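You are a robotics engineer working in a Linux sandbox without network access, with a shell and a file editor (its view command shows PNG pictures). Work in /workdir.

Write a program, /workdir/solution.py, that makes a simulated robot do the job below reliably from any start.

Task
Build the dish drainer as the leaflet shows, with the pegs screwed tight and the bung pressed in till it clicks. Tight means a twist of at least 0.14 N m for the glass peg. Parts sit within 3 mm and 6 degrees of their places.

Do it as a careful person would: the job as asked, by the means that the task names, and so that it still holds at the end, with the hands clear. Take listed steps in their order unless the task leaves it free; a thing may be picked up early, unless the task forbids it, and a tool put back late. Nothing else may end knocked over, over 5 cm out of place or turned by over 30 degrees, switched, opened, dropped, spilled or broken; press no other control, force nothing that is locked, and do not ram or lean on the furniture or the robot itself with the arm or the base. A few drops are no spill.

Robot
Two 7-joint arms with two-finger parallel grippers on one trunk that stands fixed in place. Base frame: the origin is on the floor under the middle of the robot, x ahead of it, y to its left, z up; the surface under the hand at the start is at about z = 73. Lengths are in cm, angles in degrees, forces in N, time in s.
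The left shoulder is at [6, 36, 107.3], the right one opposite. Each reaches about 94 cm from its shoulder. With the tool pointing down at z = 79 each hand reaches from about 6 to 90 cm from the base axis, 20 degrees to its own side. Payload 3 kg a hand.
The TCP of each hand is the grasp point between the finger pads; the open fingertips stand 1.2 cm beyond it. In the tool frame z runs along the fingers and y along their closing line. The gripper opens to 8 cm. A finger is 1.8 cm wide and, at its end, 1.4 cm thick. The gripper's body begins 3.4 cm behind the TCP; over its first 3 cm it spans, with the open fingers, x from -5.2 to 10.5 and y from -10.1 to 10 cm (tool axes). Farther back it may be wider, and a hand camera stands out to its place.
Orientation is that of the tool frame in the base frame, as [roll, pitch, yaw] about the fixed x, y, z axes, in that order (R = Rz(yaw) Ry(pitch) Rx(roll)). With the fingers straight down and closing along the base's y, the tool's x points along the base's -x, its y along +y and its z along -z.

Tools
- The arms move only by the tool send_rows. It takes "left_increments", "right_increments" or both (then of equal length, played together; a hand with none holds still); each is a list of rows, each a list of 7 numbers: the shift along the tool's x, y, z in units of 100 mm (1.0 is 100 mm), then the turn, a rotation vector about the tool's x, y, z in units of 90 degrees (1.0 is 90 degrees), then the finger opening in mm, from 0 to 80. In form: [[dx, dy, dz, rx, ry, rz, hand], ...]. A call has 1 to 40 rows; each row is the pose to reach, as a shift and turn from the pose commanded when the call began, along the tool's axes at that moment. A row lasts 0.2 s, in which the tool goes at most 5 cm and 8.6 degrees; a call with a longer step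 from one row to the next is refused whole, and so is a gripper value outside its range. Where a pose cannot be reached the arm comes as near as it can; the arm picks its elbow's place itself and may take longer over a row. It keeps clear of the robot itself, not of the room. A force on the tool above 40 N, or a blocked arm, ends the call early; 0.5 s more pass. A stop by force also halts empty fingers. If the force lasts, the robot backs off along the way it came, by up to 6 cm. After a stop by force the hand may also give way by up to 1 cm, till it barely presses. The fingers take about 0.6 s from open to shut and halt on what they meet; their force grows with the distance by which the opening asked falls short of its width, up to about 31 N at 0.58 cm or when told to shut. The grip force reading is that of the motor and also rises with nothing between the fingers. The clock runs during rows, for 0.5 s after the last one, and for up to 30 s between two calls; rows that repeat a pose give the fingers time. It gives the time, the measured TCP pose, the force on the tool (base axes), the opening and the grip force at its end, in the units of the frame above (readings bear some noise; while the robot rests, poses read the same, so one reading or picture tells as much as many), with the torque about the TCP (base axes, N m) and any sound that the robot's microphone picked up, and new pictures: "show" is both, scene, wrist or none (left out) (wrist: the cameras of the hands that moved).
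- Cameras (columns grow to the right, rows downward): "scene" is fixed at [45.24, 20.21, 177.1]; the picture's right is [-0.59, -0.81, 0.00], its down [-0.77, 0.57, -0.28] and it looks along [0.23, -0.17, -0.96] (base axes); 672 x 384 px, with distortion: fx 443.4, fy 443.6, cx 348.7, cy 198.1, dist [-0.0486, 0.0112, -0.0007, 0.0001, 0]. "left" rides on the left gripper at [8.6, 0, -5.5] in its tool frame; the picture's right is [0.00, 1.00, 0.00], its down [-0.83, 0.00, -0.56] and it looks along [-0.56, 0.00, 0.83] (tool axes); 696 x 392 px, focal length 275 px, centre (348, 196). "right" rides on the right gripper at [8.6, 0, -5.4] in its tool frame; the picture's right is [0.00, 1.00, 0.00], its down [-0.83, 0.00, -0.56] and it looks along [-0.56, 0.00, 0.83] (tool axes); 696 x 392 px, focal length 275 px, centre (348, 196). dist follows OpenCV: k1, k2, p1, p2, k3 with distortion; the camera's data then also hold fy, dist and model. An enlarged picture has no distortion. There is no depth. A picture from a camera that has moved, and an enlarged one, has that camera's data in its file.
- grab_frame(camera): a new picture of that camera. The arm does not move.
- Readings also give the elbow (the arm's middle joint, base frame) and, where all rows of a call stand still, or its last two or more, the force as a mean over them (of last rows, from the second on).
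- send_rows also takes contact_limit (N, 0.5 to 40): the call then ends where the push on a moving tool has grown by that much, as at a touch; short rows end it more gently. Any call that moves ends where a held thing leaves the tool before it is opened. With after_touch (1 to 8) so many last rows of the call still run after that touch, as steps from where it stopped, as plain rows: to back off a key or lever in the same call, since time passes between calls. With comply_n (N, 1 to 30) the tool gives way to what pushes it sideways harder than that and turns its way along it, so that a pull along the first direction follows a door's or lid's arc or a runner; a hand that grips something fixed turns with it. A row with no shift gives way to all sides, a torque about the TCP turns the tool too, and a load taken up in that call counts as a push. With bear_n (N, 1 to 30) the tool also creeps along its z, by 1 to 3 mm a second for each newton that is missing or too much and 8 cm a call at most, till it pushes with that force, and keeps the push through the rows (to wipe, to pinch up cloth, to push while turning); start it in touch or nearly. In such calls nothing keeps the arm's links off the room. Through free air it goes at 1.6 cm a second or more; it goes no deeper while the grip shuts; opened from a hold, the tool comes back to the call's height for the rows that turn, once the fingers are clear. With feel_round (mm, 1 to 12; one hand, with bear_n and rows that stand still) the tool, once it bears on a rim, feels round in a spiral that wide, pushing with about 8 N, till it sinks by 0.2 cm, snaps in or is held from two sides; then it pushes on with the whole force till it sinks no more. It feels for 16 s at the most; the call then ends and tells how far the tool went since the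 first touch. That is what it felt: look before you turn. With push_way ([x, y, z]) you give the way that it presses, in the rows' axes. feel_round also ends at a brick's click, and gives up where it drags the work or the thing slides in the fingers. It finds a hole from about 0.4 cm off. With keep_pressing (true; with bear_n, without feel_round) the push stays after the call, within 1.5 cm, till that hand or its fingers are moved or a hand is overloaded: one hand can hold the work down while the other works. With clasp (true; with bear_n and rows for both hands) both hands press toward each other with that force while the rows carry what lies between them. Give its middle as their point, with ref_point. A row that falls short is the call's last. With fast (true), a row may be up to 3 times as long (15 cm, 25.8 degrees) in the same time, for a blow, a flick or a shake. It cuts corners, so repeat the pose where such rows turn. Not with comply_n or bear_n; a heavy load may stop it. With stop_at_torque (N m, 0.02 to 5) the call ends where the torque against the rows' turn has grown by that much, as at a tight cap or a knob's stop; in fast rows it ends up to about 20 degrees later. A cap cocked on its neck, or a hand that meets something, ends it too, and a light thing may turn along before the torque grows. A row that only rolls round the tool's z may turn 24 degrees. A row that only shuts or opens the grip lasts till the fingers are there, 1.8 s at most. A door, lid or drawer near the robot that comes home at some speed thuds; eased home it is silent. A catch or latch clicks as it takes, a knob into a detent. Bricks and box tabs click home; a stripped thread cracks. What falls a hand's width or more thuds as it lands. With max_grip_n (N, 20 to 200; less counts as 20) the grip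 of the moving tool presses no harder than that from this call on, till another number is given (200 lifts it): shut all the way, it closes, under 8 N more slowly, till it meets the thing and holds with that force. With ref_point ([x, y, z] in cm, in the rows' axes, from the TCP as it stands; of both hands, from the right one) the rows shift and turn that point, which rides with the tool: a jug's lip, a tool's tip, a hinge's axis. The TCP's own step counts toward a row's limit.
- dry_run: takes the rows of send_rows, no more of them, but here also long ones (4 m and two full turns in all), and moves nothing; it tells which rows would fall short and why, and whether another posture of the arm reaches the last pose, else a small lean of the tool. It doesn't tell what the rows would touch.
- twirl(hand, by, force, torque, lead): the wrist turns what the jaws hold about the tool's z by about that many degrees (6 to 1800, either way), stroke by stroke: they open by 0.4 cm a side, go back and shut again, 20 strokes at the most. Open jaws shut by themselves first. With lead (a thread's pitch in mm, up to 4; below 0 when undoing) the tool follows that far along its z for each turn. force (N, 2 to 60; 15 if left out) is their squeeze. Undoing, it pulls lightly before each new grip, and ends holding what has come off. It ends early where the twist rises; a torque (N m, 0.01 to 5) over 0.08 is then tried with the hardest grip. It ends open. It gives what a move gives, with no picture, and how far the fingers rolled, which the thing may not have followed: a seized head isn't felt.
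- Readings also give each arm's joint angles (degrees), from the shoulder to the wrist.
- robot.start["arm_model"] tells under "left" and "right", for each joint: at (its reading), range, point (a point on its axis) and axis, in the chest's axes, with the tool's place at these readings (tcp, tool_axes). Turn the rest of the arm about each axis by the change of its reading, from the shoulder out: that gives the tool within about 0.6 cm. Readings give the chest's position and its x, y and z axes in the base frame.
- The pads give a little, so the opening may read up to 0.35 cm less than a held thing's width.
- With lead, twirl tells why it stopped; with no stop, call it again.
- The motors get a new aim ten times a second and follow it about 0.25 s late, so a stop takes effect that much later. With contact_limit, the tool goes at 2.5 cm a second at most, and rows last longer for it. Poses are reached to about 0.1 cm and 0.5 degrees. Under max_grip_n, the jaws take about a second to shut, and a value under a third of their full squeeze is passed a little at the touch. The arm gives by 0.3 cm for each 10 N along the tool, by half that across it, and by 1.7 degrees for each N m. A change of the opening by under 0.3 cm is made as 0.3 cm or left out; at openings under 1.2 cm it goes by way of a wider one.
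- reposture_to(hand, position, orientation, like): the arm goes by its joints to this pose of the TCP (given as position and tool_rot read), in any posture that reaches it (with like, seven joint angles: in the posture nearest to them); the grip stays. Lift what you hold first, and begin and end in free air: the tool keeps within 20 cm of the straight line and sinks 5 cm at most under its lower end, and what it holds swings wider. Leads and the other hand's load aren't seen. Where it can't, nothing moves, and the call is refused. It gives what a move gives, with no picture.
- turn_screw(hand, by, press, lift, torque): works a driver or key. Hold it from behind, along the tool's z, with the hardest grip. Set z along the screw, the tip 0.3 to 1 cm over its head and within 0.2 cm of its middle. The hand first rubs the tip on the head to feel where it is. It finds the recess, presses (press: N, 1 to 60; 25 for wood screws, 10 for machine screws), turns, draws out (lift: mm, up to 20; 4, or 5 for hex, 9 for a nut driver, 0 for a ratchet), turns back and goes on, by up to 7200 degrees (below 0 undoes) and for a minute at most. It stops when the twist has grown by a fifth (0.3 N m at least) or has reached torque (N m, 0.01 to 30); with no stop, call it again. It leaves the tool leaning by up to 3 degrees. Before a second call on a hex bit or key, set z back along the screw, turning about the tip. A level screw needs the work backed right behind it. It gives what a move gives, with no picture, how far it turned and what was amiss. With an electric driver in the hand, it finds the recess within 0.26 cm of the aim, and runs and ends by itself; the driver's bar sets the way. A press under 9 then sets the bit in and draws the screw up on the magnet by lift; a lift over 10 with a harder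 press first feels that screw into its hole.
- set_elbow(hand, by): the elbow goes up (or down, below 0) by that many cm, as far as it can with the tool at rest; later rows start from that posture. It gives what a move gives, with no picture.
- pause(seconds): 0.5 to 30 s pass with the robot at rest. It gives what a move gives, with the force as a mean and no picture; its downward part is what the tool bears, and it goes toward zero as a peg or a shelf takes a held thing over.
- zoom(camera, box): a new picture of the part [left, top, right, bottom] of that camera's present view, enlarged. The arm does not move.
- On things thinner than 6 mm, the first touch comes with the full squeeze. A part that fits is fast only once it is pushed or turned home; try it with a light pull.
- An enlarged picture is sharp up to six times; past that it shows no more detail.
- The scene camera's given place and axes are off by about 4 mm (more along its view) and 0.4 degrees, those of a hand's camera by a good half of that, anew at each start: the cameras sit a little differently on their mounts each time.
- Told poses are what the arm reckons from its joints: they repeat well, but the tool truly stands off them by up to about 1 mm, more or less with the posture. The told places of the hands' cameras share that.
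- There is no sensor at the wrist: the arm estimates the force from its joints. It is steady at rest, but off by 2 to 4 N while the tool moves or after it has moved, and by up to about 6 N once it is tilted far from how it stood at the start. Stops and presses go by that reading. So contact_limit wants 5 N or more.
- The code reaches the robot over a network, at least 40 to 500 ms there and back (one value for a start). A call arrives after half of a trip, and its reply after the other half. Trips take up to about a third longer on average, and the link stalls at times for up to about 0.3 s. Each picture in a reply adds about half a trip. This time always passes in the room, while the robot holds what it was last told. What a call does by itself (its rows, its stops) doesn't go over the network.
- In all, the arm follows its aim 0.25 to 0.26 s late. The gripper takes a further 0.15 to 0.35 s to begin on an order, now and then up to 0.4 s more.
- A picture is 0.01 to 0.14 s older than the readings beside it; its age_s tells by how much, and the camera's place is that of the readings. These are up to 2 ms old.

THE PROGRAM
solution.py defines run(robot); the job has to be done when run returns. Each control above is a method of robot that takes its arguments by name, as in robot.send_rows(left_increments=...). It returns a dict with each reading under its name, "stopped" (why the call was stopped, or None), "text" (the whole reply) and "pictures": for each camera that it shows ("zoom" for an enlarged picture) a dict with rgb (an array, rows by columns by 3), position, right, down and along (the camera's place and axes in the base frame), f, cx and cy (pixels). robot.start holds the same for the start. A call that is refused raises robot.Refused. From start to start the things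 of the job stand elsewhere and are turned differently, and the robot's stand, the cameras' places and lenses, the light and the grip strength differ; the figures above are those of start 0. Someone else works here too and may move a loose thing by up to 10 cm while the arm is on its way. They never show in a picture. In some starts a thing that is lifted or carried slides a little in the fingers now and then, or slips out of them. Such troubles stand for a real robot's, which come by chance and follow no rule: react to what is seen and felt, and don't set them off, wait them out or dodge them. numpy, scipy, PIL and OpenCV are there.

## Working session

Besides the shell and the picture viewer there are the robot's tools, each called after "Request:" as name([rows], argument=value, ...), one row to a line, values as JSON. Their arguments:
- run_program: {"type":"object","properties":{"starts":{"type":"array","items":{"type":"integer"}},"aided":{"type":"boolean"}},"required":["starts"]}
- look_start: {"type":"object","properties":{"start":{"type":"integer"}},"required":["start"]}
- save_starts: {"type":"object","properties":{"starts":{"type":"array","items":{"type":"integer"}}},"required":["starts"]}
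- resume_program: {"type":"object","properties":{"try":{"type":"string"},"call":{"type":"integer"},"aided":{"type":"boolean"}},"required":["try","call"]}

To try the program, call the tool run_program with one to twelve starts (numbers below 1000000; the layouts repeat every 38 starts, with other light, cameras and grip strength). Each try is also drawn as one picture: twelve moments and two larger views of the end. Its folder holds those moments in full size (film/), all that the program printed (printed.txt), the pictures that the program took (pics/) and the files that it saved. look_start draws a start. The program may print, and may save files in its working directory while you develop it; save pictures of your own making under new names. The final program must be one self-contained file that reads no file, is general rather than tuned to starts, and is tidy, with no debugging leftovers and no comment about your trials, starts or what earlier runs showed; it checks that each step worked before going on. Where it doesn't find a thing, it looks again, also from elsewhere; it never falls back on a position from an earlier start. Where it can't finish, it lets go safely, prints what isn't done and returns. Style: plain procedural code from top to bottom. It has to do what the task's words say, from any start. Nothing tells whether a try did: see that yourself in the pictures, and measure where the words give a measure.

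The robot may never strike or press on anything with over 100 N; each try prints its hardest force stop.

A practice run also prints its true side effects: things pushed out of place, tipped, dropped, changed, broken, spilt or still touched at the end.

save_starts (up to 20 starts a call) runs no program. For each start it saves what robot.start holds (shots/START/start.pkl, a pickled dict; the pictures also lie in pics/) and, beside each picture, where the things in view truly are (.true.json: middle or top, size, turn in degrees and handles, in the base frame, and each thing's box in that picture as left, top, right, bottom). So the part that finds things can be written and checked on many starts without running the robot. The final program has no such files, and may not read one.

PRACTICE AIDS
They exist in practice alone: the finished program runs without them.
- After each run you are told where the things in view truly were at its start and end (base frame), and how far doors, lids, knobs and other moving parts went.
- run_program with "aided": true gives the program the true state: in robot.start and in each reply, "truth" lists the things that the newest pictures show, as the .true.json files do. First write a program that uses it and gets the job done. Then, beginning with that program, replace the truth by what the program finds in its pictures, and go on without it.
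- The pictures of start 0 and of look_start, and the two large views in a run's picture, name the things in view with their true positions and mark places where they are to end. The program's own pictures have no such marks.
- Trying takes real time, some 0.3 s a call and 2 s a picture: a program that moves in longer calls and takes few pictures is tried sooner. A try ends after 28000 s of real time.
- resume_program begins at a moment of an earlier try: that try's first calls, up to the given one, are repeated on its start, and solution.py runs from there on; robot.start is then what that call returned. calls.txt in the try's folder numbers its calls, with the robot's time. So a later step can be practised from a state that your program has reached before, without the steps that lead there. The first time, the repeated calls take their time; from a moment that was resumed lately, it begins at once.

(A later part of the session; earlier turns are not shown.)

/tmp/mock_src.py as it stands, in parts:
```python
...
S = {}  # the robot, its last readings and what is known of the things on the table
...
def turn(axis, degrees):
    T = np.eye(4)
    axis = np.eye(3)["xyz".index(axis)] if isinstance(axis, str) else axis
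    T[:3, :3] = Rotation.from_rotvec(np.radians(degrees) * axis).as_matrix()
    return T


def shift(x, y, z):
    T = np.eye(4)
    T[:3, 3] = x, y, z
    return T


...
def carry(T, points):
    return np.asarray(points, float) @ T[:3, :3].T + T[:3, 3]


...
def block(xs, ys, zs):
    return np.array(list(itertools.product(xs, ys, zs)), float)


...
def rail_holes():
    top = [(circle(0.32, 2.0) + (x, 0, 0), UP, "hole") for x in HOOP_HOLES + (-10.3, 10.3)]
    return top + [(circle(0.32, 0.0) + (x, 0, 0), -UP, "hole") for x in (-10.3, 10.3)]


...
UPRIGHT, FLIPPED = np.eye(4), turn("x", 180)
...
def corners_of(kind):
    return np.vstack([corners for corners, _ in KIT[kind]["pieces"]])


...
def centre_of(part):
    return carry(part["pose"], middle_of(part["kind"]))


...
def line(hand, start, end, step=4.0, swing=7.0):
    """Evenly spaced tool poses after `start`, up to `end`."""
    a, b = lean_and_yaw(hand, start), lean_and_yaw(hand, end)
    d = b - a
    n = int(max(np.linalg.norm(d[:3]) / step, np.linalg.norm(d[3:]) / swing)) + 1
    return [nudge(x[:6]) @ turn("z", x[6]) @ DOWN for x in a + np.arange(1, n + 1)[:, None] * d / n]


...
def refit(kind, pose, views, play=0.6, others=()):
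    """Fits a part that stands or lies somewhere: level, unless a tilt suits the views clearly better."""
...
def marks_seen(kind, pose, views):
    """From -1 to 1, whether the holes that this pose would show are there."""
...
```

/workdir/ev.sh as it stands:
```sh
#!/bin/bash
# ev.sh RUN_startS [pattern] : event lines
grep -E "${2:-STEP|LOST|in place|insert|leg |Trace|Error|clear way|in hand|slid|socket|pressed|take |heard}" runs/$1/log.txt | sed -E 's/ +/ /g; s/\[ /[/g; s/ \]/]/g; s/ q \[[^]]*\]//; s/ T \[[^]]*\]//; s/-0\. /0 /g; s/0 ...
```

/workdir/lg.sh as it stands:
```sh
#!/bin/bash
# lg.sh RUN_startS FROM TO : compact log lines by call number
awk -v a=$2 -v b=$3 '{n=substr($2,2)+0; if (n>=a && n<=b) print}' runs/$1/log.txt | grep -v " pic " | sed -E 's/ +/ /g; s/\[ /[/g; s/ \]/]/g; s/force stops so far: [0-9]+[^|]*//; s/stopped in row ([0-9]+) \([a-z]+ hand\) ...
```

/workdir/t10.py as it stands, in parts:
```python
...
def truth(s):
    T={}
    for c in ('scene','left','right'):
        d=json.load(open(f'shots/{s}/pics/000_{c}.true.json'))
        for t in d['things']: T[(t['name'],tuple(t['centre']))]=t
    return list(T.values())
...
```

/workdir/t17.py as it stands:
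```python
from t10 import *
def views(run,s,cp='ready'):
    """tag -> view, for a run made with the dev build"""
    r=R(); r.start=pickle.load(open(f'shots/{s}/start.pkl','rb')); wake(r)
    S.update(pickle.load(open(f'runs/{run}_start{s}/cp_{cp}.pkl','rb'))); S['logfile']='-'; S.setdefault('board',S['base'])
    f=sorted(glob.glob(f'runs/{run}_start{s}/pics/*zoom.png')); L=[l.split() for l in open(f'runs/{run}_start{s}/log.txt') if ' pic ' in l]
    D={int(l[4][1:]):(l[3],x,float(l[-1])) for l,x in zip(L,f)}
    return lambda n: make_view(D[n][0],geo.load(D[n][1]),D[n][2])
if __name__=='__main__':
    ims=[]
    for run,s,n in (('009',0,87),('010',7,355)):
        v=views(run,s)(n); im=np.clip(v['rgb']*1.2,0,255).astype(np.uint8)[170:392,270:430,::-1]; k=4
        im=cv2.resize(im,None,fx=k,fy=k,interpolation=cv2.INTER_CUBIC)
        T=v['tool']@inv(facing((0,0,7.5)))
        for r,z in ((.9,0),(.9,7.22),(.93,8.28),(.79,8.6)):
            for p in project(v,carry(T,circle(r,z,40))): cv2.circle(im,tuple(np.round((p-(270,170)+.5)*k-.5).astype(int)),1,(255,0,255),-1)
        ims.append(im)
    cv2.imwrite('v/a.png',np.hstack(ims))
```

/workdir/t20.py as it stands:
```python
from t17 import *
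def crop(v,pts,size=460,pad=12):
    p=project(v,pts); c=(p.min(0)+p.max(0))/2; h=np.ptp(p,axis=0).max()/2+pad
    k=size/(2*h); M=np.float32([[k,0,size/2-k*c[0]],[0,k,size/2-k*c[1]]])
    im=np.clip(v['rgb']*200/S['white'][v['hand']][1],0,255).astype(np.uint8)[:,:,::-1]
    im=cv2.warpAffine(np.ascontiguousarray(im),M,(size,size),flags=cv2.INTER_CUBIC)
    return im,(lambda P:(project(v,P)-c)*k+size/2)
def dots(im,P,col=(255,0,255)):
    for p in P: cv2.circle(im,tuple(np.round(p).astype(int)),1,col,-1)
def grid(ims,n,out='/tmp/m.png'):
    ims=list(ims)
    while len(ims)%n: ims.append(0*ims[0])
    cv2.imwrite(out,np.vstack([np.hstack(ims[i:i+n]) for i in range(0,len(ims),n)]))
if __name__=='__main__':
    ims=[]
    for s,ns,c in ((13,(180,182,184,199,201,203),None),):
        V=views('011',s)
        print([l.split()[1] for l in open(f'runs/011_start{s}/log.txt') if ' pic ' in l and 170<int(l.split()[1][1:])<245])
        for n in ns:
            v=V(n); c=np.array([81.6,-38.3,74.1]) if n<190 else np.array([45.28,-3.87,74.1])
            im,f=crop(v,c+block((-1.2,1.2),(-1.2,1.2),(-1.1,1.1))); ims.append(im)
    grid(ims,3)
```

```bash
cd /workdir; grep -h "out of reach" runs/013_*/log.txt | grep -v "other arm" | sed -E 's/ +/ /g; s/ T \[[^]]*\]//; s/ F \[[^]]*\]//' | cut -c1-330 | head; echo; awk '{n=substr($2,2)+0; if (n>=129 && n<=140) print}' runs/013_start15/log.txt | grep " e \[" | sed -E 's/ +/ /g; s/ T \[[^]]*\]//' | cut -c1-260; ./lg.sh 013_start13 57 90 170 | head -30
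```

```text
12.5 #14 r 0 [67.52 -9.84 93.51] y35 t5 e [0. 0. 0.] [0. 0. 0.] w 4.0 q [ 6 33 21 93 -14 61 -4 29 -31 130] set_elbow right hand out of reach, approached as far as the arm can: row 1
117.7 #58 r 0 [77. 0.28 85.39] y90 t7 e [0. 0. 0.] [0. 0. 0.] w 3.56 q [ 16 63 19 55 -12 61 -61 36 -25 115] set_elbow right hand out of reach, approached as far as the arm can: row 1
144.7 #75 r 0 [65.88 5.38 85.37] y90 t0 e [0. 0. 0.] [0. 0. 0.] w 3.59 q [ 29 47 7 81 -7 53 -52 31 -21 123] set_elbow right hand out of reach, approached as far as the arm can: row 1
300.6 #112 l 0 [50.46 -9.24 83.48] y-42 t0 e [0. 0. 0.] [0. 0. 0.] w 1.75 q [ 36 34 10 108 -9 39 9 25 20 129] set_elbow left hand out of reach, approached as far as the arm can: row 1
13.5 #14 r 0 [ 62.32 -10.35 93.12] y35 t5 e [0. 0. 0.] [0. 0. 0.] w 3.99 q [ 2 26 25 106 -14 56 -1 26 -32 132] set_elbow right hand out of reach, approached as far as the arm can: row 1
50.7 #24 l 0 [59.75 3.25 89.91] y25 t8 e [0. 0. 0.] [0. 0. 0.] w 8.02 q [ 17 26 17 112 -21 40 72 25 28 132] set_elbow left hand out of reach, approached as far as the arm can: row 1
53.2 #29 l 0 [59.91 2.51 92.49] y-0 t0 e [0. 0. 0.] [0. 0. 0.] w 8.02 q [ 9 27 25 107 -14 49 41 26 29 132] set_elbow left hand out of reach, approached as far as the arm can: row 1
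58.3 #34 l 0 [62.47 7.33 92.95] y-35 t5 e [0. 0. 0.] [0. 0. 0.] w 3.99 q [ 14 27 15 102 -9 57 -2 26 29 132] set_elbow left hand out of reach, approached as far as the arm can: row 1
120.0 #59 r 0 [72.13 1.94 85.28] y90 t0 e [0. 0. 0.] [0. 0. 0.] w 3.57 q [ 20 55 14 67 -14 60 -54 34 -23 119] set_elbow right hand out of reach, approached as far as the arm can: row 1
305.9 #113 l 0 [45.42 -9.45 83.46] y-47 t0 e [0. 0. 0.] [0. 0. 0.] w 1.75 q [ 36 30 14 116 -12 36 10 23 21 131] set_elbow left hand out of reach, approached as far as the arm can: row 1

345.9 #129 l 1 [56.47 -6.46 80.48] y-46 t0 e [0.01 0.01 0.02] [0. 0. 0.] F [ 0.5 -0.9 0.5] w 1.76 q [ 29 41 12 101 -13 40 2 29 21 126] 
347.5 #130 l 4 [56.46 -6.38 83.47] y-46 t0 e [-0.01 0.08 -0.01] [ 0.1 0.1 -0. ] F [-0.8 -0.7 1. ] w 1.76 q [ 28 38 13 102 -12 42 1 28 22 127] 
350.2 #131 l 10 [79.89 7.45 87.33] y-16 t0 e [-0.03 0.08 -0.14] [-0.1 -0.1 -0.3] F [-0.5 -1.9 -1.8] w 1.76 q [ 19 62 5 51 -4 68 7 36 25 115] 
351.9 #133 l 1 [79.97 7.27 86.43] y-15 t0 e [-0.02 -0.08 0.05] [-0.1 -0.2 0.1] F [-1.3 0.3 0.4] w 1.76 q [ 19 63 5 50 -4 67 7 36 25 114] 
352.8 #134 l 1 [80.02 7.35 86.4 ] y-15 t1 e [ 0.03 -0. 0.02] [0.1 0.4 0.1] F [-0.8 -0.7 -0.5] w 1.76 q [ 19 64 5 47 -4 69 7 36 25 114] 
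355.3 #135 l 9 [80.05 7.33 85.46] y-15 t1 e [ 0.03 -0.02 0.28] [-0. -0. -0.] F [-3.5 -0.4 4.6] w 1.76 q [ 19 65 5 47 -4 68 7 36 25 113] contact=7 
417.8 #136 l 0 [79.93 7.39 85.22] y144 t1 e [0. 0. 0.] [0. 0. 0.] F [-0.7 -1.4 -0.2] w 2.88 q [ 9 67 26 48 -26 69 -186 37 27 113] twirl fingers rolled: 1100.0 | strokes: 7
463.1 #137 l 0 [79.92 7.4 85.21] y-69 t1 e [0. 0. 0.] [0. 0. 0.] F [-0.1 0.4 -0.4] w 2.84 q [ 18 64 7 50 -7 67 -45 36 25 114] twirl fingers rolled: 390.0 | strokes: 5 | stopped: the twist at the wrist rose to the torque asked for
464.6 #138 l 1 [79.92 7.4 85.21] y-69 t1 e [0. 0. 0.] [0. 0. 0.] F [-0.1 0.4 -0.4] w 3.24 q [ 18 64 7 50 -7 67 -45 36 25 114] 
466.3 #139 l 5 [79.93 7.34 93.22] y-69 t1 e [ 0.02 -0.02 0.01] [-0. 0. -0.] F [-0.3 -1.4 -0.7] w 3.24 q [ 18 59 7 47 -7 74 -46 36 25 117] 
115.0 #57 base q0.97 [-0.08 0.18 -0.02 0 0 0.23] [-0.15 0.36 0.02 0 0 0.25]
115.0 #57 in place rail q0.89 [0.05 0 -0.01 0.05 0.17 -0.09]
115.0 #57 STEP 0 rail
115.0 #57 CHECKPOINT s0 call 57
115.0 #57 leg rail right 58.8 False [77.51 -23.44 76.03 -1.07 7.71 0 -0.07] [45.64 2.67 74.91 -5.3 5.3 0 45.]
120.3 #58 r 7 [77.8 -23.35 84.16] y-0 t8 e [-0.11 0.03 0.16] [-0.1 -0.1 -0.1] F [-0.3 0.4 -0.1] w 3.57 fast=True 
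120.3 #59 take rail right q1.00 [0.06 0.02 0 0.01 0 0.07] [67.45 -23.45 76.12]
121.4 #60 r 2 [78.02 -23.43 79.05] y-0 t8 e [0.05 -0.02 0.05] [-0.1 -0.1 -0.2] F [-1.5 0.4 0.9] w 3.57 
123.3 #61 r 7 [77.63 -23.43 76.06] y-0 t8 e [0.06 0.03 0.03] [-0.1 -0.1 -0.2] F [0.4 -0.1 1.2] w 3.57 contact=8 
124.5 #62 r 1 [77.62 -23.44 76.05] y0 t8 e [-0.01 -0.01 -0.01] [0 0 0.5] F [0.1 0.2 1.2] w 2.17 
125.8 #63 r 4 [77.58 -23.35 78.97] y0 t8 e [-0.04 0.09 -0.08] [0 -0.1 0.1] F [0.1 0.4 -3.] w 2.17 
127.2 #64 r 0 [77.59 -23.49 79.02] y-0 t8 e [0 0 0] [0 0 0] F [0.6 0.7 -2.2] w 2.17 set_elbow right hand out of reach, approached as far as the arm can: row 1
130.7 #65 r 15 [45.49 2.61 76.99] y45 t8 e [-0.19 -0.1 0.05] [-0.1 0.2 0.1] F [-1.8 -0.4 -0.3] w 2.17 
130.7 #66 in hand rail q1.00 [-0.01 -0.01 0.03 -0.06 -0.33 0.12]
131.6 #67 r 1 [45.66 2.64 75.62] y45 t8 e [-0.01 -0.08 0.04] [0.2 0 -0] F [-0.5 0.6 -0.6] w 2.17 
133.4 #68 r 6 [45.77 2.83 75.03] y45 t8 e [0.1 0.11 0.2] [-0.3 -0.3 0.4] F [0 -1.6 3.6] w 2.17 contact=6 
135.2 #69 r 1 [45.78 2.84 75.04] y46 t8 e [0.01 0.01 0.01] [0.1 0.1 -0] F [-0.3 -0.5 -0.4] w 3.57 
136.7 #70 r 5 [45.99 3.05 82.64] y46 t8 e [-0.06 -0.09 -0.37] [0 0 -0] F [-0.6 0.4 -1.5] w 3.57 
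136.7 #70 leg rail right 39.9 False [38.81 -4.15 74.79 -21.21 21.21 0 45.] [46.05 10.94 84.94 42.43 42.43 0 135.]
140.4 #71 r 3 [39.86 -3.05 82.49] y45 t30 e [-0.02 0.04 0.1] [0.2 0.1 -0.1] F [-0.2 0 0] w 3.57 fast=True 
140.4 #72 take rail right q0.98 [0.26 0.01 0.01 0 -0.05 -0.49] [38.67 -4.31 74.96]
141.5 #73 r 2 [40 -2.85 77.39] y45 t30 e [-0.05 0.05 0.01] [-0.4 0 -0.1] F [-2.2 -1.2 -0.2] w 3.57 
143.5 #74 r 7 [39.06 -4.08 74.71] y45 t30 e [0.06 -0.11 -0.07] [0.1 0.2 -0.1] F [-1.6 -0.1 0] w 3.57 contact=8 
144.6 #75 r 1 [39.07 -4.07 74.73] y45 t30 e [0.01 0.01 0.02] [0 0 0] F [-1.1 0 0.2] w 2.17 
146.0 #76 r 4 [39.02 -4.07 77.75] y45 t30 e [-0.05 0 0.02] [0 0 -0] F [-1.3 -0.2 -1.1] w 2.17 
151.2 #77 r 23 [38.52 -4.46 81.97] y-110 t22 e [0.08 0.09 0.02] [0.1 0.2 0.3] F [0.1 -0.1 -0.6] w 2.17 
152.4 #78 r 7 [38.48 -4.55 82.04] y-126 t27 e [0.12 0.07 5.33] [-4.5 -0.8 6.9] F [-0.6 0.2 0.2] w 2.17 right hand out of reach, approached as far as the arm can: row 3 (r
152.4 #79 in hand rail q1.00 [0 0 0.01 0.03 0.08 -0.06]
153.3 #80 r 2 [38.59 -4.55 81.72] y-127 t27 e [0.23 0.07 6.4] [-4.1 -0.2 6.4] F [-0.1 0.8 -0.1] w 2.17 right hand out of reach, approached as far as the arm can: row 1 (r
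155.0 #81 r 40 [38.67 -4.47 81.2] y-127 t27 e [0.27 0.14 5.44] [-3.4 0.4 5.1] F [-1.7 0.3 0.8] w 2.17 contact=6 right hand out of reach, approached as far as the arm can:
```

```bash
cd /workdir; for s in 8 18; do echo == $s; ./ev.sh 013_start$s "STEP 1[01]|LOST|leg (hol|bung)|Trace|clear way|take hol|find hol|insert (cor|hol)|passed its" 150 | head -24; done
```

```text
== 8
#20 find holder 0.70
#38 find holder 1.65 [52.98 26.71 78.56] [0 0 1.] yaw -66.2
#280 STEP 10 hoop
#287 leg bung right 9.9 True [84.09 -46.69 75.2 3.04 -8.62 0 90.43] [61.27 -18.19 77.11 6.6 3.56 0 -61.64]
#302 leg bung right 27.7 False [84.1 -46.95 75.1 8.65 -11.83 0 -53.84] [45.52 1.84 75.13 0 0 0 90]
#321 leg bung right 16.8 True [44.93 2.32 74.55 -52.5 0.72 0 89.33] [61.46 -18.34 76.65 27.27 25.75 0 133.36]
#348 STEP 11 bung
#348 leg holder right 5.7 True [52.99 26.67 82.46 6.86 3.02 0 113.77] [69.68 -18. 83.01 -0.23 -7.5 0 -1.75]
#352 take holder right q0.76 [-0.22 0.2 -0.06 -0.01 0.55 0.2] [53.07 26.99 74.]
#364 find holder 1.88 [52.98 26.73 78.48] [0 0 1.] yaw -66.3
#370 find holder 1.37 [53.01 26.71 78.48] [0 0 1.] yaw -66.3
#370 leg holder right 5.8 True [53.03 26.67 82.38 6.87 3.01 0 113.67] [69.68 -18. 83.01 -0.23 -7.5 0 -1.75]
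#373 take holder right q0.78 [-0.18 0.25 0 0.34 0.26 0.1] [53.17 26.98 73.98]
#384 find holder 1.90 [52.96 26.74 78.48] [0 0 1.] yaw -66.3
#390 find holder 1.33 [53.01 26.72 78.48] [0 0 1.] yaw -66.3
#390 leg holder right 5.8 True [53.02 26.68 82.38 6.87 3.01 0 113.66] [69.68 -18. 83.01 -0.23 -7.5 0 -1.75]
#393 take holder right q0.78 [-0.19 0.21 -0.02 0.29 0.23 0.25] [53.12 26.98 73.96]
#404 find holder 1.94 [52.97 26.72 78.48] [0 0 1.] yaw -66.4
#410 find holder 1.36 [52.99 26.72 78.48] [0 0 1.] yaw -66.4
#410 leg holder right 5.8 True [53.01 26.69 82.38 6.87 3. 0 113.57] [69.68 -18. 83.01 -0.23 -7.5 0 -1.75]
#413 take holder right q0.75 [-0.19 0.23 -0.02 0.26 0.27 0.33] [53.12 26.99 73.97]
#424 find holder 1.89 [52.97 26.73 78.48] [0 0 1.] yaw -66.4
#430 find holder 1.37 [53. 26.71 78.48] [0 0 1.] yaw -66.2
#430 leg holder right 5.8 True [53.02 26.67 82.38 6.86 3.02 0 113.75] [69.68 -18. 83.01 -0.23 -7.5 0 -1.75]
== 18
#20 find holder 0.70
#38 find holder 1.79 [55.22 26. 78.5] [0 0 1.] yaw -23.9
#226 STEP 10 hoop
#234 leg bung right 21.0 True [74.58 -48.28 74.75 29.99 -0.93 0 88.22] [60.85 -19.46 77. 51.95 30.02 0 -59.97]
#260 r 24 [60.68 -18.56 78.29] y-60 t0 e [0.03 0.36 2.03] [0.3 0.1 0.1] F [-2.5 -0.6 2.3] w 1.0 contact=33 heard: snap | stopped in row 15 (right hand
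#262 STEP 11 bung
#262 leg holder right 7.4 True [55.19 26.01 82.39 -3.04 -6.86 0 -23.93] [69.49 -18.69 83. -0.01 -7.5 0 -0.1]
#264 take holder right q0.81 [0.32 0.06 -0.07 -0.36 -0.21 0.03] [55.54 25.92 73.92]
#275 find holder 1.74 [55.24 26.04 78.5] [0 0 1.] yaw -23.4
#281 find holder 1.34 [55.24 26.01 78.5] [0 0 1.] yaw -23.5
#281 leg holder right 7.3 True [55.2 26.03 82.39 -2.99 -6.88 0 -23.53] [69.49 -18.69 83. -0.01 -7.5 0 -0.1]
#284 take holder right q0.78 [0.27 -0.03 -0.07 -0.5 -0.1 -0.4] [55.48 25.88 73.92]
#288 r 4 [54.53 20.16 96.56] y-22 t6 e [0.06 -0.28 -2.82] [-0.6 0.6 -0.4] F [-0.7 -0.7 -0.1] w 7.2 stopped in row 4 (left hand): the force on the tool
#295 find holder 1.79 [55.23 26.02 78.5] [0 0 1.] yaw -23.3
#301 find holder 1.31 [55.23 26. 78.5] [0 0 1.] yaw -23.6
#301 leg holder right 7.3 True [55.2 26.02 82.39 -3. -6.87 0 -23.6] [69.49 -18.69 83. -0.01 -7.5 0 -0.1]
#304 take holder right q0.83 [0.33 0.03 -0.07 -0.29 -0.22 -0.32] [55.55 25.9 73.93]
#308 r 5 [54.69 20.02 96.75] y-23 t7 e [0.18 -0.42 -2.45] [-0.8 0.6 -0.8] F [-1.2 -1.6 0.7] w 7.2 right hand out of reach, approached as far as the ar
#315 find holder 1.76 [55.24 26.03 78.5] [0 0 1.] yaw -23.4
#321 find holder 1.67 [55.09 26.1 78.64] [0.02 -0.01 1.] yaw -23.3
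#321 leg holder right 7.3 True [55.13 26.07 82.54 -2.29 -5.71 0 -23.3] [69.49 -18.69 83. -0.01 -7.5 0 -0.1]
#324 take holder right q0.70 [0.32 -0.08 -0.05 -0.54 -0.36 -0.63] [55.25 25.95 74.09]
#337 find holder 1.73 [55.22 26.02 78.54] [0 0 1.] yaw 156.7
#343 find holder 1.30 [55.24 26.02 78.5] [0 0 1.] yaw -23.6
```

```bash
cd /workdir; grep -H "passed its limit" runs/013_start{4,18}/log.txt | sed -E 's/ +/ /g; s/ T \[[^]]*\]//' | cut -c1-330 | head -3; P="LOST|leg |clear way|insert|pressed|slid|in place (bung|hol|div)|heard"; echo == 4; ./ev.sh 013_start4 "$P" 130 | awk '{n=substr($1,2)+0; if (n>=226) print}'; echo == 2;  ./ev.sh 013_start2 "$P" 130 | awk '{n=substr($1,2)+0; if (n>=274) print}'
```

```text
runs/013_start4/log.txt:945.6 #314 r 18 [60.93 -8.81 77.16] y-46 t39 e [ 0. -0.01 1.53] [-0. -0. 0.] F [-0.5 1.4 3.6] w 2.28 q [ 18 47 0 94 38 64 38 33 -27 123] contact=22 heard: snap | stopped in row 11 (right hand): the force on the tool passed its limit at 40 N (the readings are from after the stop); the commanded pose is now
runs/013_start18/log.txt:923.5 #260 r 24 [ 60.68 -18.56 78.29] y-60 t0 e [0.03 0.36 2.03] [0.3 0.1 0.1] F [-2.5 -0.6 2.3] w 1.0 q [ 24 33 -6 121 8 27 72 28 -27 129] contact=33 heard: snap | stopped in row 15 (right hand): the force on the tool passed its limit at 40 N (the readings are from after the stop); the commanded pose is
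runs/013_start18/log.txt:971.1 #288 r 4 [54.53 20.16 96.56] y-22 t6 e [ 0.06 -0.28 -2.82] [-0.6 0.6 -0.4] F [-0.7 -0.7 -0.1] w 7.2 q [ 58 41 -11 74 1 64 72 22 -14 126] stopped in row 4 (left hand): the force on the tool passed its limit at 40 N (the readings are from after the stop); the commanded pose is now the measured one
== 4
#226 leg hoop left 4.8 True [74.3 28.2 83.1 0 0 0 -0.21] [66.54 10.25 84.72 0 0 0 -0.78]
#232 LOST hoop stopped in row 4 (left hand): the held thing left the tool; the commanded pose is now the measured one
#245 leg hoop left 4.6 True [74.35 28.5 83.14 0 0 0 -0.03] [66.54 10.25 84.72 0 0 0 -0.78]
#257 insert hoop short 0.21 of 1.4
#258 insert pushed short 0.20 0
#261 leg hoop left 4.7 True [74.31 25.02 83.11 0 0 0 -0.15] [66.59 13.5 84.72 0 0 0 -0.8]
#271 insert hoop short 0.14 of 1.4
#272 insert pushed short 0.14 0
#282 leg bung right 9.8 True [83.68 -35.66 75.35 -5.79 -4.76 0 129.43] [60.56 -8.67 77.12 6.55 3.66 0 -60.79]
#302 leg bung right 15.4 True [87.98 -37.7 75.15 -14.39 -23.38 0 -23.2] [60.91 -8.97 76.93 26.88 26.15 0 -45.79]
#311 slid? q0.78 [-0.21 0 0.02 0 -1.11 0.01]
#311 slid? q0.82 [-0.36 0 0.12 0.02 0.04 0.01]
#313 insert bung short 0.82 of 0.8
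#314 r 18 [60.93 -8.81 77.16] y-46 t39 e [0 -0.01 1.53] [0 0 0] F [-0.5 1.4 3.6] w 2.28 contact=22 heard: snap | stopped in row 11
#314 insert pushed short 0.23 1
#317 in place bung q0.42 [0.01 0.01 0.14 -0.13 0.14 0]
#325 in place bung q0.73 [0.01 0.05 0.04 -0.43 0.1 -0]
#325 in place bung q0.88 [0.03 -0.01 0.2 0.03 0.42 0]
#325 in place bung q0.53 [0.1 0.07 0.11 -0.72 0.89 -0.02]
#325 leg holder left 8.0 True [49.33 42.74 81.98 -16.08 -5.78 0 45.72] [69.07 -8.37 83.12 -0.1 -7.5 0 -180.79]
#339 insert corner dipped 0.12
#341 insert corner dipped 0.91
#343 insert holder short 0.17 of 1.15
#346 in place holder q0.64 [0.03 -0.02 -0.19 0.51 0.47 0.25]
#346 leg divider left 4.4 True [59.13 26.24 84.21 0 0 0 0.05] [68.85 -8.61 85.33 0 0 0 -1.02]
#355 slid? q0.89 [-0.25 0.02 0.14 -0.27 2.02 0]
#355 slid? q0.89 [-0.27 0.02 0.15 -0.27 2.1 0.01]
#357 insert divider short -0.18 of 8.6
#360 in place divider q1.00 [-0.01 0 -0.16 -0.02 -0.29 -0.06]
== 2
#281 leg bung right 14.7 True [91.75 -30.55 75.83 0.18 -30 0 0.34] [66.97 -9.04 76.58 21.1 21.33 0 135.32]
#291 insert bung short 0.96 of 0.8
#292 insert pushed short 0.80 0
#294 insert wiggled short 0.76
#294 insert bung short 0.76 of 0.8
#295 insert pushed short 0.77 0
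#297 insert wiggled short 0.78
#297 insert bung short 0.78 of 0.8
#298 insert pushed short 0.80 0
#300 insert wiggled short 0.75
#300 insert bung short 0.75 of 0.8
#301 insert pushed short 0.79 0
#309 insert bung short 0.86 of 0.8
#310 insert pushed short 0.78 0
#312 insert wiggled short 0.76
#312 insert bung short 0.76 of 0.8
#313 insert pushed short 0.80 0
#315 insert wiggled short 0.78
#315 insert bung short 0.78 of 0.8
#316 insert pushed short 0.80 0
#318 insert wiggled short 0.78
#318 insert bung short 0.78 of 0.8
#319 insert pushed short 0.80 0
#325 insert bung short 0.99 of 0.8
#326 insert pushed short 0.82 0
#328 insert wiggled short 0.77
#328 insert bung short 0.77 of 0.8
#329 insert pushed short 0.79 0
#331 insert wiggled short 0.74
#331 insert bung short 0.74 of 0.8
#332 insert pushed short 0.78 0
#334 insert wiggled short 0.75
#334 insert bung short 0.75 of 0.8
#335 insert pushed short 0.79 0
#350 leg bung right 14.7 True [91.72 -30.58 75.83 1.75 -29.95 0 3.35] [66.97 -9.04 76.58 21.1 21.33 0 135.32]
#365 insert bung short 0.88 of 0.8
#366 insert pushed short 0.54 0
#368 insert wiggled short 0.54
#368 insert bung short 0.54 of 0.8
#369 insert pushed short 0.55 0
#371 insert wiggled short 0.52
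#371 insert bung short 0.52 of 0.8
#372 insert pushed short 0.53 0
#374 insert wiggled short 0.55
#374 insert bung short 0.55 of 0.8
#375 insert pushed short 0.55 0
#386 insert bung short 0.85 of 0.8
#387 insert pushed short 0.32 0
#394 r 24 [66.93 -8.69 78.23] y-60 t0 e [0.1 0.01 1.97] [0 0 0] F [1.8 1. 5.6] w 0.0 contact=33 heard: snap | TOUCH 23
#394 pressed home short 0.10 1
#396 in place bung q0.70 [0 -0.01 0.07 0.11 0.14 0.01]
#396 leg holder left 8.3 True [70.11 38.56 82.3 13.15 -7.21 0 61.26] [75.44 -8.29 82.98 0.13 -15. 0 0.5]
#409 insert corner dipped 0.56
#411 insert corner dipped 1.02
#413 insert holder short -0.12 of 1.15
#416 in place holder q0.75 [-0.01 0.03 -0.13 0.07 0.36 0.26]
#416 leg divider left 8.3 True [69.31 26.34 84.1 -0.05 15. 0 0.2] [75.3 -8.12 85.18 0.11 -15. 0 -179.57]
#429 insert divider short -0.16 of 8.6
#432 in place divider q0.93 [0.01 0 -0.09 0.23 0.48 -0.02]
```

```bash
cd /workdir; ./lg.sh 013_start2 282 293 170; echo; ./lg.sh 013_start4 282 295 170 | head -14; P="LOST|leg |clear way|insert|pressed|slid|in place (bung|hol|div)|heard"; echo == 15;  ./ev.sh 013_start15 "$P" 130 | awk '{n=substr($1,2)+0; if (n>=251) print}' | grep -v wiggled | awk '{if ($2=="insert"){printf "%s ", $5} else {print ""; printf "%s", $0}}'
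```

```text
964.4 #282 r 5 [90.16 -30.4 83.42] y0 t30 e [-0.09 0.16 -0.01] [0.2 0.2 0.1] F [-0.4 1.4 0] w 3.65 fast=True 
964.4 #283 take bung right q0.95 [-0.05 -0.03 0.01 0.04 -0.06 1.21] [91.99 -30.56 73.92]
966.2 #284 r 2 [90.25 -30.64 78.47] y1 t30 e [0.06 -0.03 0.03] [0.1 0.1 -0.1] F [0.3 0.2 0.8] w 3.65 
968.2 #285 r 6 [91.63 -30.57 75.88] y1 t30 e [-0.06 0 0.04] [0.1 0.1 -0.1] F [-2. 2.9 0.4] w 3.65 contact=8 
969.6 #286 r 1 [91.65 -30.55 75.78] y1 t30 e [0.02 0.02 -0.1] [0 0 0] F [-0.4 1.4 -0.5] w 2.2 
971.2 #287 r 4 [91.65 -30.56 78.76] y1 t30 e [0 -0.01 -0.02] [0 0.1 -0] F [-0.2 1.5 -1.3] w 2.2 
977.3 #288 r 26 [66.97 -9.22 78.75] y136 t30 e [-0.04 -0.13 -0.17] [-0.1 0 0.2] F [1. 0.2 0.3] w 2.25 
977.3 #289 in hand bung q1.00 [-0.12 0 -0.16 0.02 -0.43 -0.01]
977.3 #289 base q0.58 [0.04 0.07 0 0 0 -0] [-3.95 -0.07 -0.02 0 0 0.3]
977.3 #289 socket q1.00 [0.04 0.05 0 0 0 -0]
979.2 #290 r 2 [67.04 -9.01 77.61] y136 t29 e [-0.03 0.05 0.09] [0 -0.4 0.2] F [1.5 0 2.4] w 2.3 
980.7 #291 r 11 [67.07 -9.05 77.38] y136 t29 e [0.03 -0.04 1.36] [-0.1 0.1 0] F [-0.4 -1.2 0.7] w 2.3 contact=7 TOUCH 3
980.7 #291 insert bung short 0.96 of 0.8
983.9 #292 r 19 [67.08 -9.06 77.22] y136 t29 e [0.01 -0.01 2.1] [0 0.1 -0.1] F [-0.7 -2.1 3.2] w 2.3 contact=22 TOUCH 12
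983.9 #292 insert pushed short 0.80 0
989.5 #293 r 24 [67.1 -8.99 77.16] y136 t29 e [0.03 0.07 -0.06] [0.3 -0.1 -0.1] F [1.4 -0.2 6.9] w 2.3 bear_n=6 

863.1 #282 find bung 1.86 [83.76 -35.76 74.11] [0 0 1.] yaw -20.6
863.1 #282 leg bung right 9.8 True [83.68 -35.66 75.35 -5.79 -4.76 0 129.43] [60.56 -8.67 77.12 6.55 3.66 0 -60.79]
884.2 #283 r 5 [83.5 -35.32 83.37] y130 t8 e [0.07 0.04 0.04] [0 -0.1 0.2] F [1.2 1.4 0.9] w 3.58 fast=True 
884.2 #284 take bung right q0.71 [0.01 0.14 0.01 0.06 0.12 -0.02] [83.81 -35.63 73.02]
885.4 #285 r 2 [83.43 -35.23 78.38] y129 t8 e [-0.06 0.02 0.04] [0 -0.2 0] F [0.7 1.7 1.7] w 3.58 
887.5 #286 r 7 [83.72 -35.55 75.29] y129 t8 e [-0.02 -0.01 -0.08] [-0.1 -0.1 -0.5] F [0.7 2.3 0.2] w 3.58 contact=8 
888.7 #287 r 1 [83.72 -35.56 75.27] y129 t7 e [0 -0.01 -0.02] [0.5 0.3 0] F [0.8 2.3 0] w 0.0 
889.9 #288 r 1 [83.72 -35.56 75.27] y129 t7 e [0 0 0] [0 0 0] F [0.8 2.3 -0.1] w 3.6 
891.4 #289 r 4 [83.42 -35.21 83.19] y129 t7 e [-0.07 0.07 -0.06] [-0.1 0.1 -0] F [1.3 1.4 -0.2] w 3.6 
894.2 #290 r 10 [82.21 -26.74 94.94] y-20 t2 e [-0.02 -0.03 0.03] [-0.1 -0.3 -0] F [1.6 2. 1.2] w 8.0 fast=True 
895.9 #291 r 5 [81.69 -23.22 99.62] y-80 t0 e [-0.06 0.09 0.02] [-0.3 -0.2 0.2] F [0.2 0.5 0.4] w 8.0 fast=True 
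898.6 #293 r 6 [71.39 -35.66 99.58] y-0 t0 e [0.07 -0.13 -0.02] [0 0.2 -0] F [0.7 1.9 -0.3] w 8.0 fast=True 
901.2 #295 r 5 [76.53 -45.71 99.61] y55 t0 e [-0.03 0.1 0.01] [0.2 -0.5 -0] F [-0.8 0.6 -0.1] w 8.0 fast=True 
== 15

#258 leg bung right 26.7 False [78.14 -47.26 75.06 -0.41 5.73 0 -87.8] [55.3 1.75 75.15 0 0 0 135.]
#280 leg bung right 17.7 True [54.91 2.13 74.56 -37.31 -36.94 0 134.8] [68.47 -18.85 76.76 26.89 26.14 0 134.19]0.66 0.51 0.50 0.50 0.49 0.51 0.48 0.48 0.71 0.52 0.50 0.50 0.51 0.51 0.64 0.46 0.70 0.51 0.47 0.49 0.49 0.50 0.48 0.48 
#364 leg bung right 18.1 True [54.84 2.39 74.77 -37.84 -36.4 0 134.99] [68.27 -19.16 76.95 27.15 25.87 0 133.61]
#382 leg bung right 17.6 True [52.82 9.71 74.56 51.85 8.23 0 -80.93] [68.12 -19. 76.67 27.15 25.87 0 133.61]
#398 slid? q0.86 [0.1 0 -0.07 -0.02 -1.31 0.01]0.71 0.55 0.54 0.55 0.52 0.56 0.53 0.56 0.68 0.54 0.50 0.52 0.48 0.51 0.51 0.55 0.67 0.53 0.53 0.53 0.51 0.54 0.49 0.50 
#464 leg bung right 19.4 True [52.73 10.06 75.09 51.82 10.88 0 -81.95] [67.8 -19.52 76.41 33.17 17.5 0 117.82]0.70 0.52 0.51 0.52 0.51 0.51 0.49 0.50 0.68 0.54 0.50 0.51 0.50 0.52 0.49 0.53 0.72 0.52 0.50 0.50 0.50 0.51 0.51 0.51 
#546 leg bung right 21.2 True [52.71 10.09 75.36 36.47 12.66 0 96.61] [67.51 -19.67 76.41 46.81 23.77 0 -63.08]
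#557 slid? q0.67 [0.36 -0.01 -0.02 0.01 2.47 -0.02]0.98 0.40 
#565 r 24 [67.11 -18.8 78.23] y-60 t0 e [0.11 -0.04 1.9] [0 0.1 -0.1] F [-0.9 -2. 2.6] w 0.0 contact=33 heard: snap | TOUCH 23
#565 pressed home short 0.06 1
#567 in place bung q0.77 [0 0 0.07 -0.07 -0.14 -0]
#567 leg holder left 12.3 False [60.2 29.85 82.27 12.88 -6.52 0 -67.83] [56.58 9.54 81.39 0 15. 0 0]
#583 leg holder right 5.3 True [56.51 9.54 81.4 0 0 0 -0] [75.69 -18.96 83.04 0 0 0 -3.16]0.42 0.93 -0.10 
#603 in place holder q0.84 [-0.02 0.01 -0.15 -0.32 -0.03 -0]
#603 leg divider right 8.8 True [69.08 16.47 84.42 -0.21 -12.75 0 0.84] [75.59 -18.85 85.23 -0.82 -14.98 0 -3.12]
#611 slid? q0.91 [-0.32 0.01 0.36 -0.75 -2.13 0.11]
#611 slid? q0.91 [-0.3 0.02 0.34 -0.72 -2.27 0.14]8.05 -0.12 
#620 in place divider q1.00 [0 0 -0.14 0.11 0.25 0.01]
```

```bash
cd /workdir; cat > t32.py <<'E'
from t20 import *
V=views('013',4); ims=[]
L=[l.split() for l in open('runs/013_start4/log.txt') if ' pic ' in l]; ns=[int(l[4][1:]) for l in L if 276<=int(l[4][1:])<=304]; print(ns)
for n in ns:
    v=V(n); c=np.array([83.76,-35.76,74.11]) if n<290 else np.array([87.9,-37.7,74.1])
    im,f=crop(v,c+block((-1.5,1.5),(-1.5,1.5),(-1.1,1.1)),260,25); ims.append(im)
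grid(ims,5)
print([t for t in truth(4) if 'bung' in t['name']])
E
python3 t32.py; ./lg.sh 013_start4 296 304 150 | grep -E "find|leg|take"; ./lg.sh 013_start8 287 302 150 | head -16
```

```text
[278, 280, 282, 284, 292, 294, 296, 298, 300, 302, 304]
[{'name': 'drain bung', 'centre': [83.7, -35.8, 74.1], 'size': [2.4, 2.4, 2.2], 'yaw': -137.0, 'tilt': 0, 'foot_top_z': [73.0, 75.2], 'box': [256, 296, 271, 313]}]
901.2 #296 find bung 1.67 [88.56 -37.99 74.29] [-0.13 0 -0.99] yaw 179.3
910.1 #302 find bung 2.02 [88.59 -38.05 74.18] [-0.81 0.4 0.43] yaw 164.0
910.1 #302 leg bung right 15.4 True [87.98 -37.7 75.15 -14.39 -23.38 0 -23.2] [60.91 -8.97 76.93 26.88 26.15 0 -45.79]
928.9 #304 take bung right q0.95 [0.01 -0.03 0.12 0.31 -0.09 -0.15] [89.4 -38.41 73.75]
906.1 #287 find bung 1.62 [84.27 -46.58 73.97] [-0.15 -0.18 0.97] yaw 15.2
906.1 #287 leg bung right 9.9 True [84.09 -46.69 75.2 3.04 -8.62 0 90.43] [61.27 -18.19 77.11 6.6 3.56 0 -61.64]
928.4 #288 r 2 [83.69 -46.83 83.21] y90 t9 e [0.05 0.01 0.05] [0 0.2 -0.1] F [-1.2 0.6 -0.3] w 3.63 fast=True 
928.4 #289 take bung right q0.54 [0.04 0.05 -0.01 -0.31 -0.21 -1.42] [84.46 -46.32 72.9]
931.5 #290 r 10 [81.94 -35.35 98.46] y-65 t1 e [-0.05 -0.03 -0.03] [0 -0.1 0] F [-1.7 1.3 -1.1] w 8.0 fast=True 
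932.5 #291 r 2 [81.8 -34.16 100.05] y-80 t0 e [-0.02 0.01 0.03] [-0.2 -0.1 0.2] F [-0.8 -0.2 0.7] w 8.0 fast=True 
934.6 #293 r 6 [71.51 -46.84 99.96] y-0 t0 e [-0.12 0 -0.06] [0.1 -0.1 -0.2] F [-0.6 0.4 -0.5] w 8.0 fast=True 
936.6 #295 r 5 [77.28 -57.13 99.99] y55 t0 e [0.05 -0.04 -0.03] [0.1 0 0.1] F [-0.6 -0.7 -0.6] w 8.0 fast=True 
936.6 #296 find bung 1.68 [84.06 -46.47 74.18] [0.53 -0.85 -0] yaw 32.2
942.0 #297 r 10 [83.32 -43.38 86.06] y-80 t0 e [0.01 0.04 -0.09] [0 0.3 0.1] F [0.2 -0.6 -0.2] w 8.0 fast=True 
944.1 #299 r 6 [80.89 -46.71 86.17] y0 t0 e [-0.03 -0.04 0.02] [0 -0.1 0.1] F [-0.2 0.6 -0.4] w 8.0 fast=True 
946.1 #301 r 6 [83.71 -49.57 86.16] y80 t0 e [0 0.01 0.01] [-0.1 -0.2 0] F [-1.2 0.7 -1.4] w 8.0 fast=True 
946.1 #302 find bung 1.62 [84.12 -46.57 74.18] [0.59 -0.81 0] yaw -143.8
946.1 #302 leg bung right 27.7 False [84.1 -46.95 75.1 8.65 -11.83 0 -53.84] [45.52 1.84 75.13 0 0 0 90]
```

View /tmp/m.png

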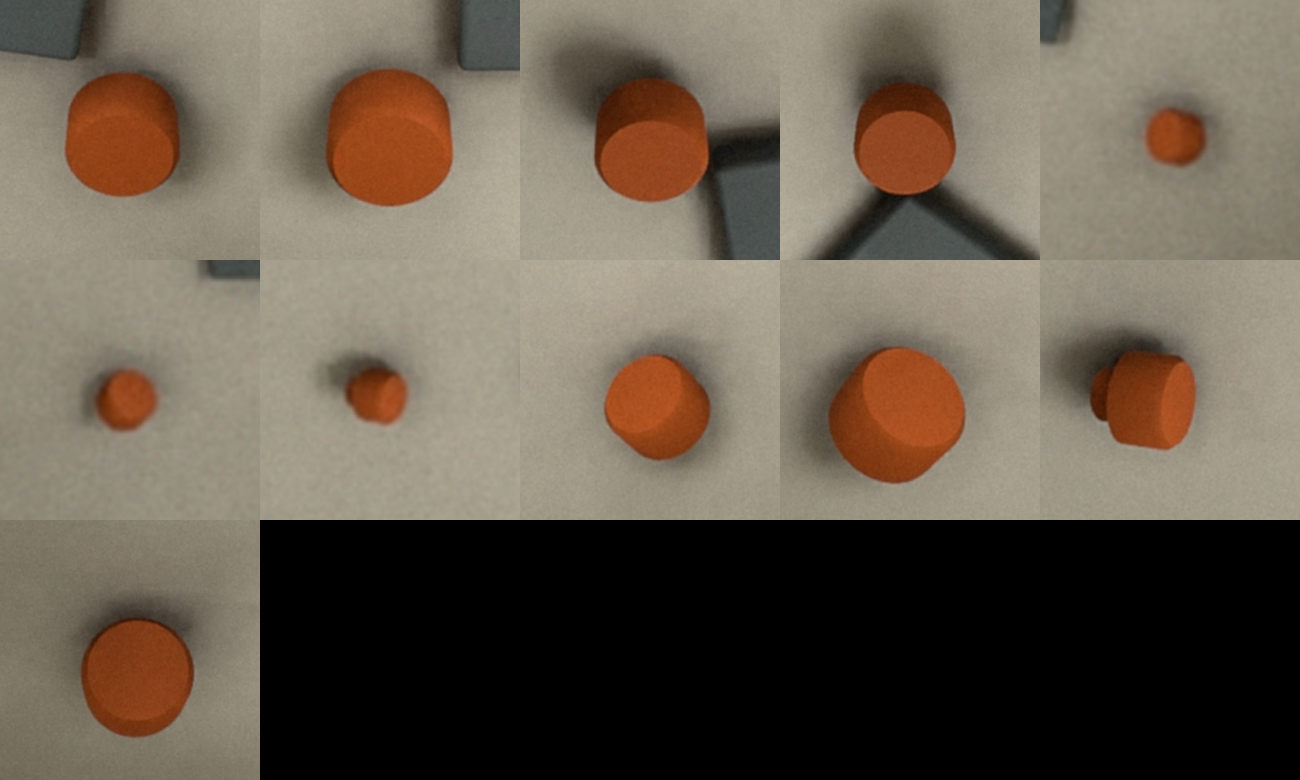

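```bash
cd /workdir
cat > t33.py <<'E'
from t20 import *
import sys
ims=[]
for s in (13,0,2,3,4,5,8,9,10,12,15,18):
    V=views('013',s); L=[l.split() for l in open(f'runs/013_start{s}/log.txt')]; pics=[]
    for l in L:
        if len(l)>2 and l[2]=='pic': pics.append(int(l[1][1:]))
        if 'find' in l and 'rail' in l: break
    vs=[V(n) for n in pics[-3:]]
    for p in S['parts']:
        if p['kind']!='rail': continue
        c=shift(*centre_of(p)); out=[]
        P=p['pose']
        if P[2,2]<-.7: P=P@shift(0,0,1)@FLIPPED@shift(0,0,-1)
        for r in (0,90,180,270):
            T=P@shift(0,0,1)@turn('x',r)@shift(0,0,-1); T,q=refit('rail',T,vs)
            out.append('%.2f/%.2f'%(q,marks_seen('rail',T,vs)))
        print(s,centre_of(p).round(1),p['pose'][2,2].round(1),*out)
        if s==13:
            for v in vs:
                im,f=crop(v,carry(P,corners_of('rail')),440,6); dots(im,f(carry(P,np.vstack([r[0][::8] for r in rail_holes()[:7]])))); ims.append(im)
grid(ims,3)
E
python3 t33.py
```

```text
13 [ 67.4 -23.5  75.1] -1.0 0.95/0.80 0.69/-0.26 0.93/0.23 0.71/-0.21
13 [ 62.  -18.2  75.2] 1.0 0.94/0.86 0.80/-0.30 0.93/0.24 0.79/-0.30
0 [ 72.5 -22.6  75. ] 1.0 0.85/0.81 0.75/-0.28 0.80/0.23 0.73/-0.17
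0 [ 80.1 -30.   75. ] 1.0 0.90/0.63 0.70/-0.28 0.91/0.21 0.69/-0.28
2 [ 77.5 -23.4  74.9] 1.0 0.93/0.79 0.77/-0.21 0.92/0.23 0.76/-0.26
2 [ 77.5 -17.6  74.9] 1.0 0.88/0.81 0.78/-0.21 0.86/0.23 0.82/-0.12
3 [ 67.5 -18.4  75. ] 1.0 0.90/0.79 0.68/-0.17 0.88/0.23 0.65/-0.17
3 [ 67.4 -12.6  75. ] 1.0 0.87/0.82 0.69/-0.23 0.84/0.24 0.76/-0.07
4 [ 80.8 -25.1  75.1] 1.0 0.92/0.68 0.68/-0.21 0.90/0.19 0.67/-0.21
4 [ 67.5 -17.6  75.1] 1.0 0.84/0.81 0.80/-0.12 0.78/0.21 0.76/-0.26
5 [ 67.7 -27.6  74.8] 1.0 0.89/0.81 0.78/-0.23 0.87/0.23 0.82/-0.12
5 [ 67.7 -33.5  74.8] 1.0 0.92/0.76 0.65/-0.23 0.90/0.23 0.78/-0.10
8 [ 67.5 -27.5  75. ] 1.0 0.94/0.81 0.77/-0.23 0.84/0.23 0.80/-0.10
8 [ 57.6 -47.   74.1] 0.0 0.73/0.00 0.68/-0.23 0.65/-0.23 0.54/-0.68
9 [ 77.5 -18.5  75. ] 1.0 0.93/0.79 0.77/-0.23 0.91/0.23 0.77/-0.26
9 [ 77.5 -12.7  75. ] 1.0 0.88/0.81 0.73/-0.28 0.84/0.23 0.73/-0.26
10 [ 70.9 -23.3  75. ] 1.0 0.91/0.80 0.79/-0.28 0.89/0.23 0.83/-0.14
10 [ 73.6 -29.3  74.9] 1.0 0.91/0.70 0.66/-0.19 0.88/0.22 0.66/-0.12
12 [ 87.6 -18.6  75. ] 1.0 0.92/0.69 0.72/-0.21 0.89/0.19 0.71/-0.26
12 [ 77.5 -12.7  75. ] 1.0 0.87/0.81 0.82/-0.26 0.83/0.23 0.85/-0.14
15 [ 77.5 -33.4  75. ] 1.0 0.90/0.79 0.78/-0.06 0.89/0.23 0.75/-0.23
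15 [ 77.5 -27.6  75. ] 1.0 0.85/0.81 0.84/-0.10 0.81/0.23 0.73/-0.21
18 [ 67.5 -33.6  75. ] 1.0 0.93/0.79 0.79/-0.23 0.91/0.23 0.79/-0.26
18 [ 67.5 -27.8  75. ] 1.0 0.85/0.81 0.69/-0.26 0.81/0.23 0.72/-0.10
```

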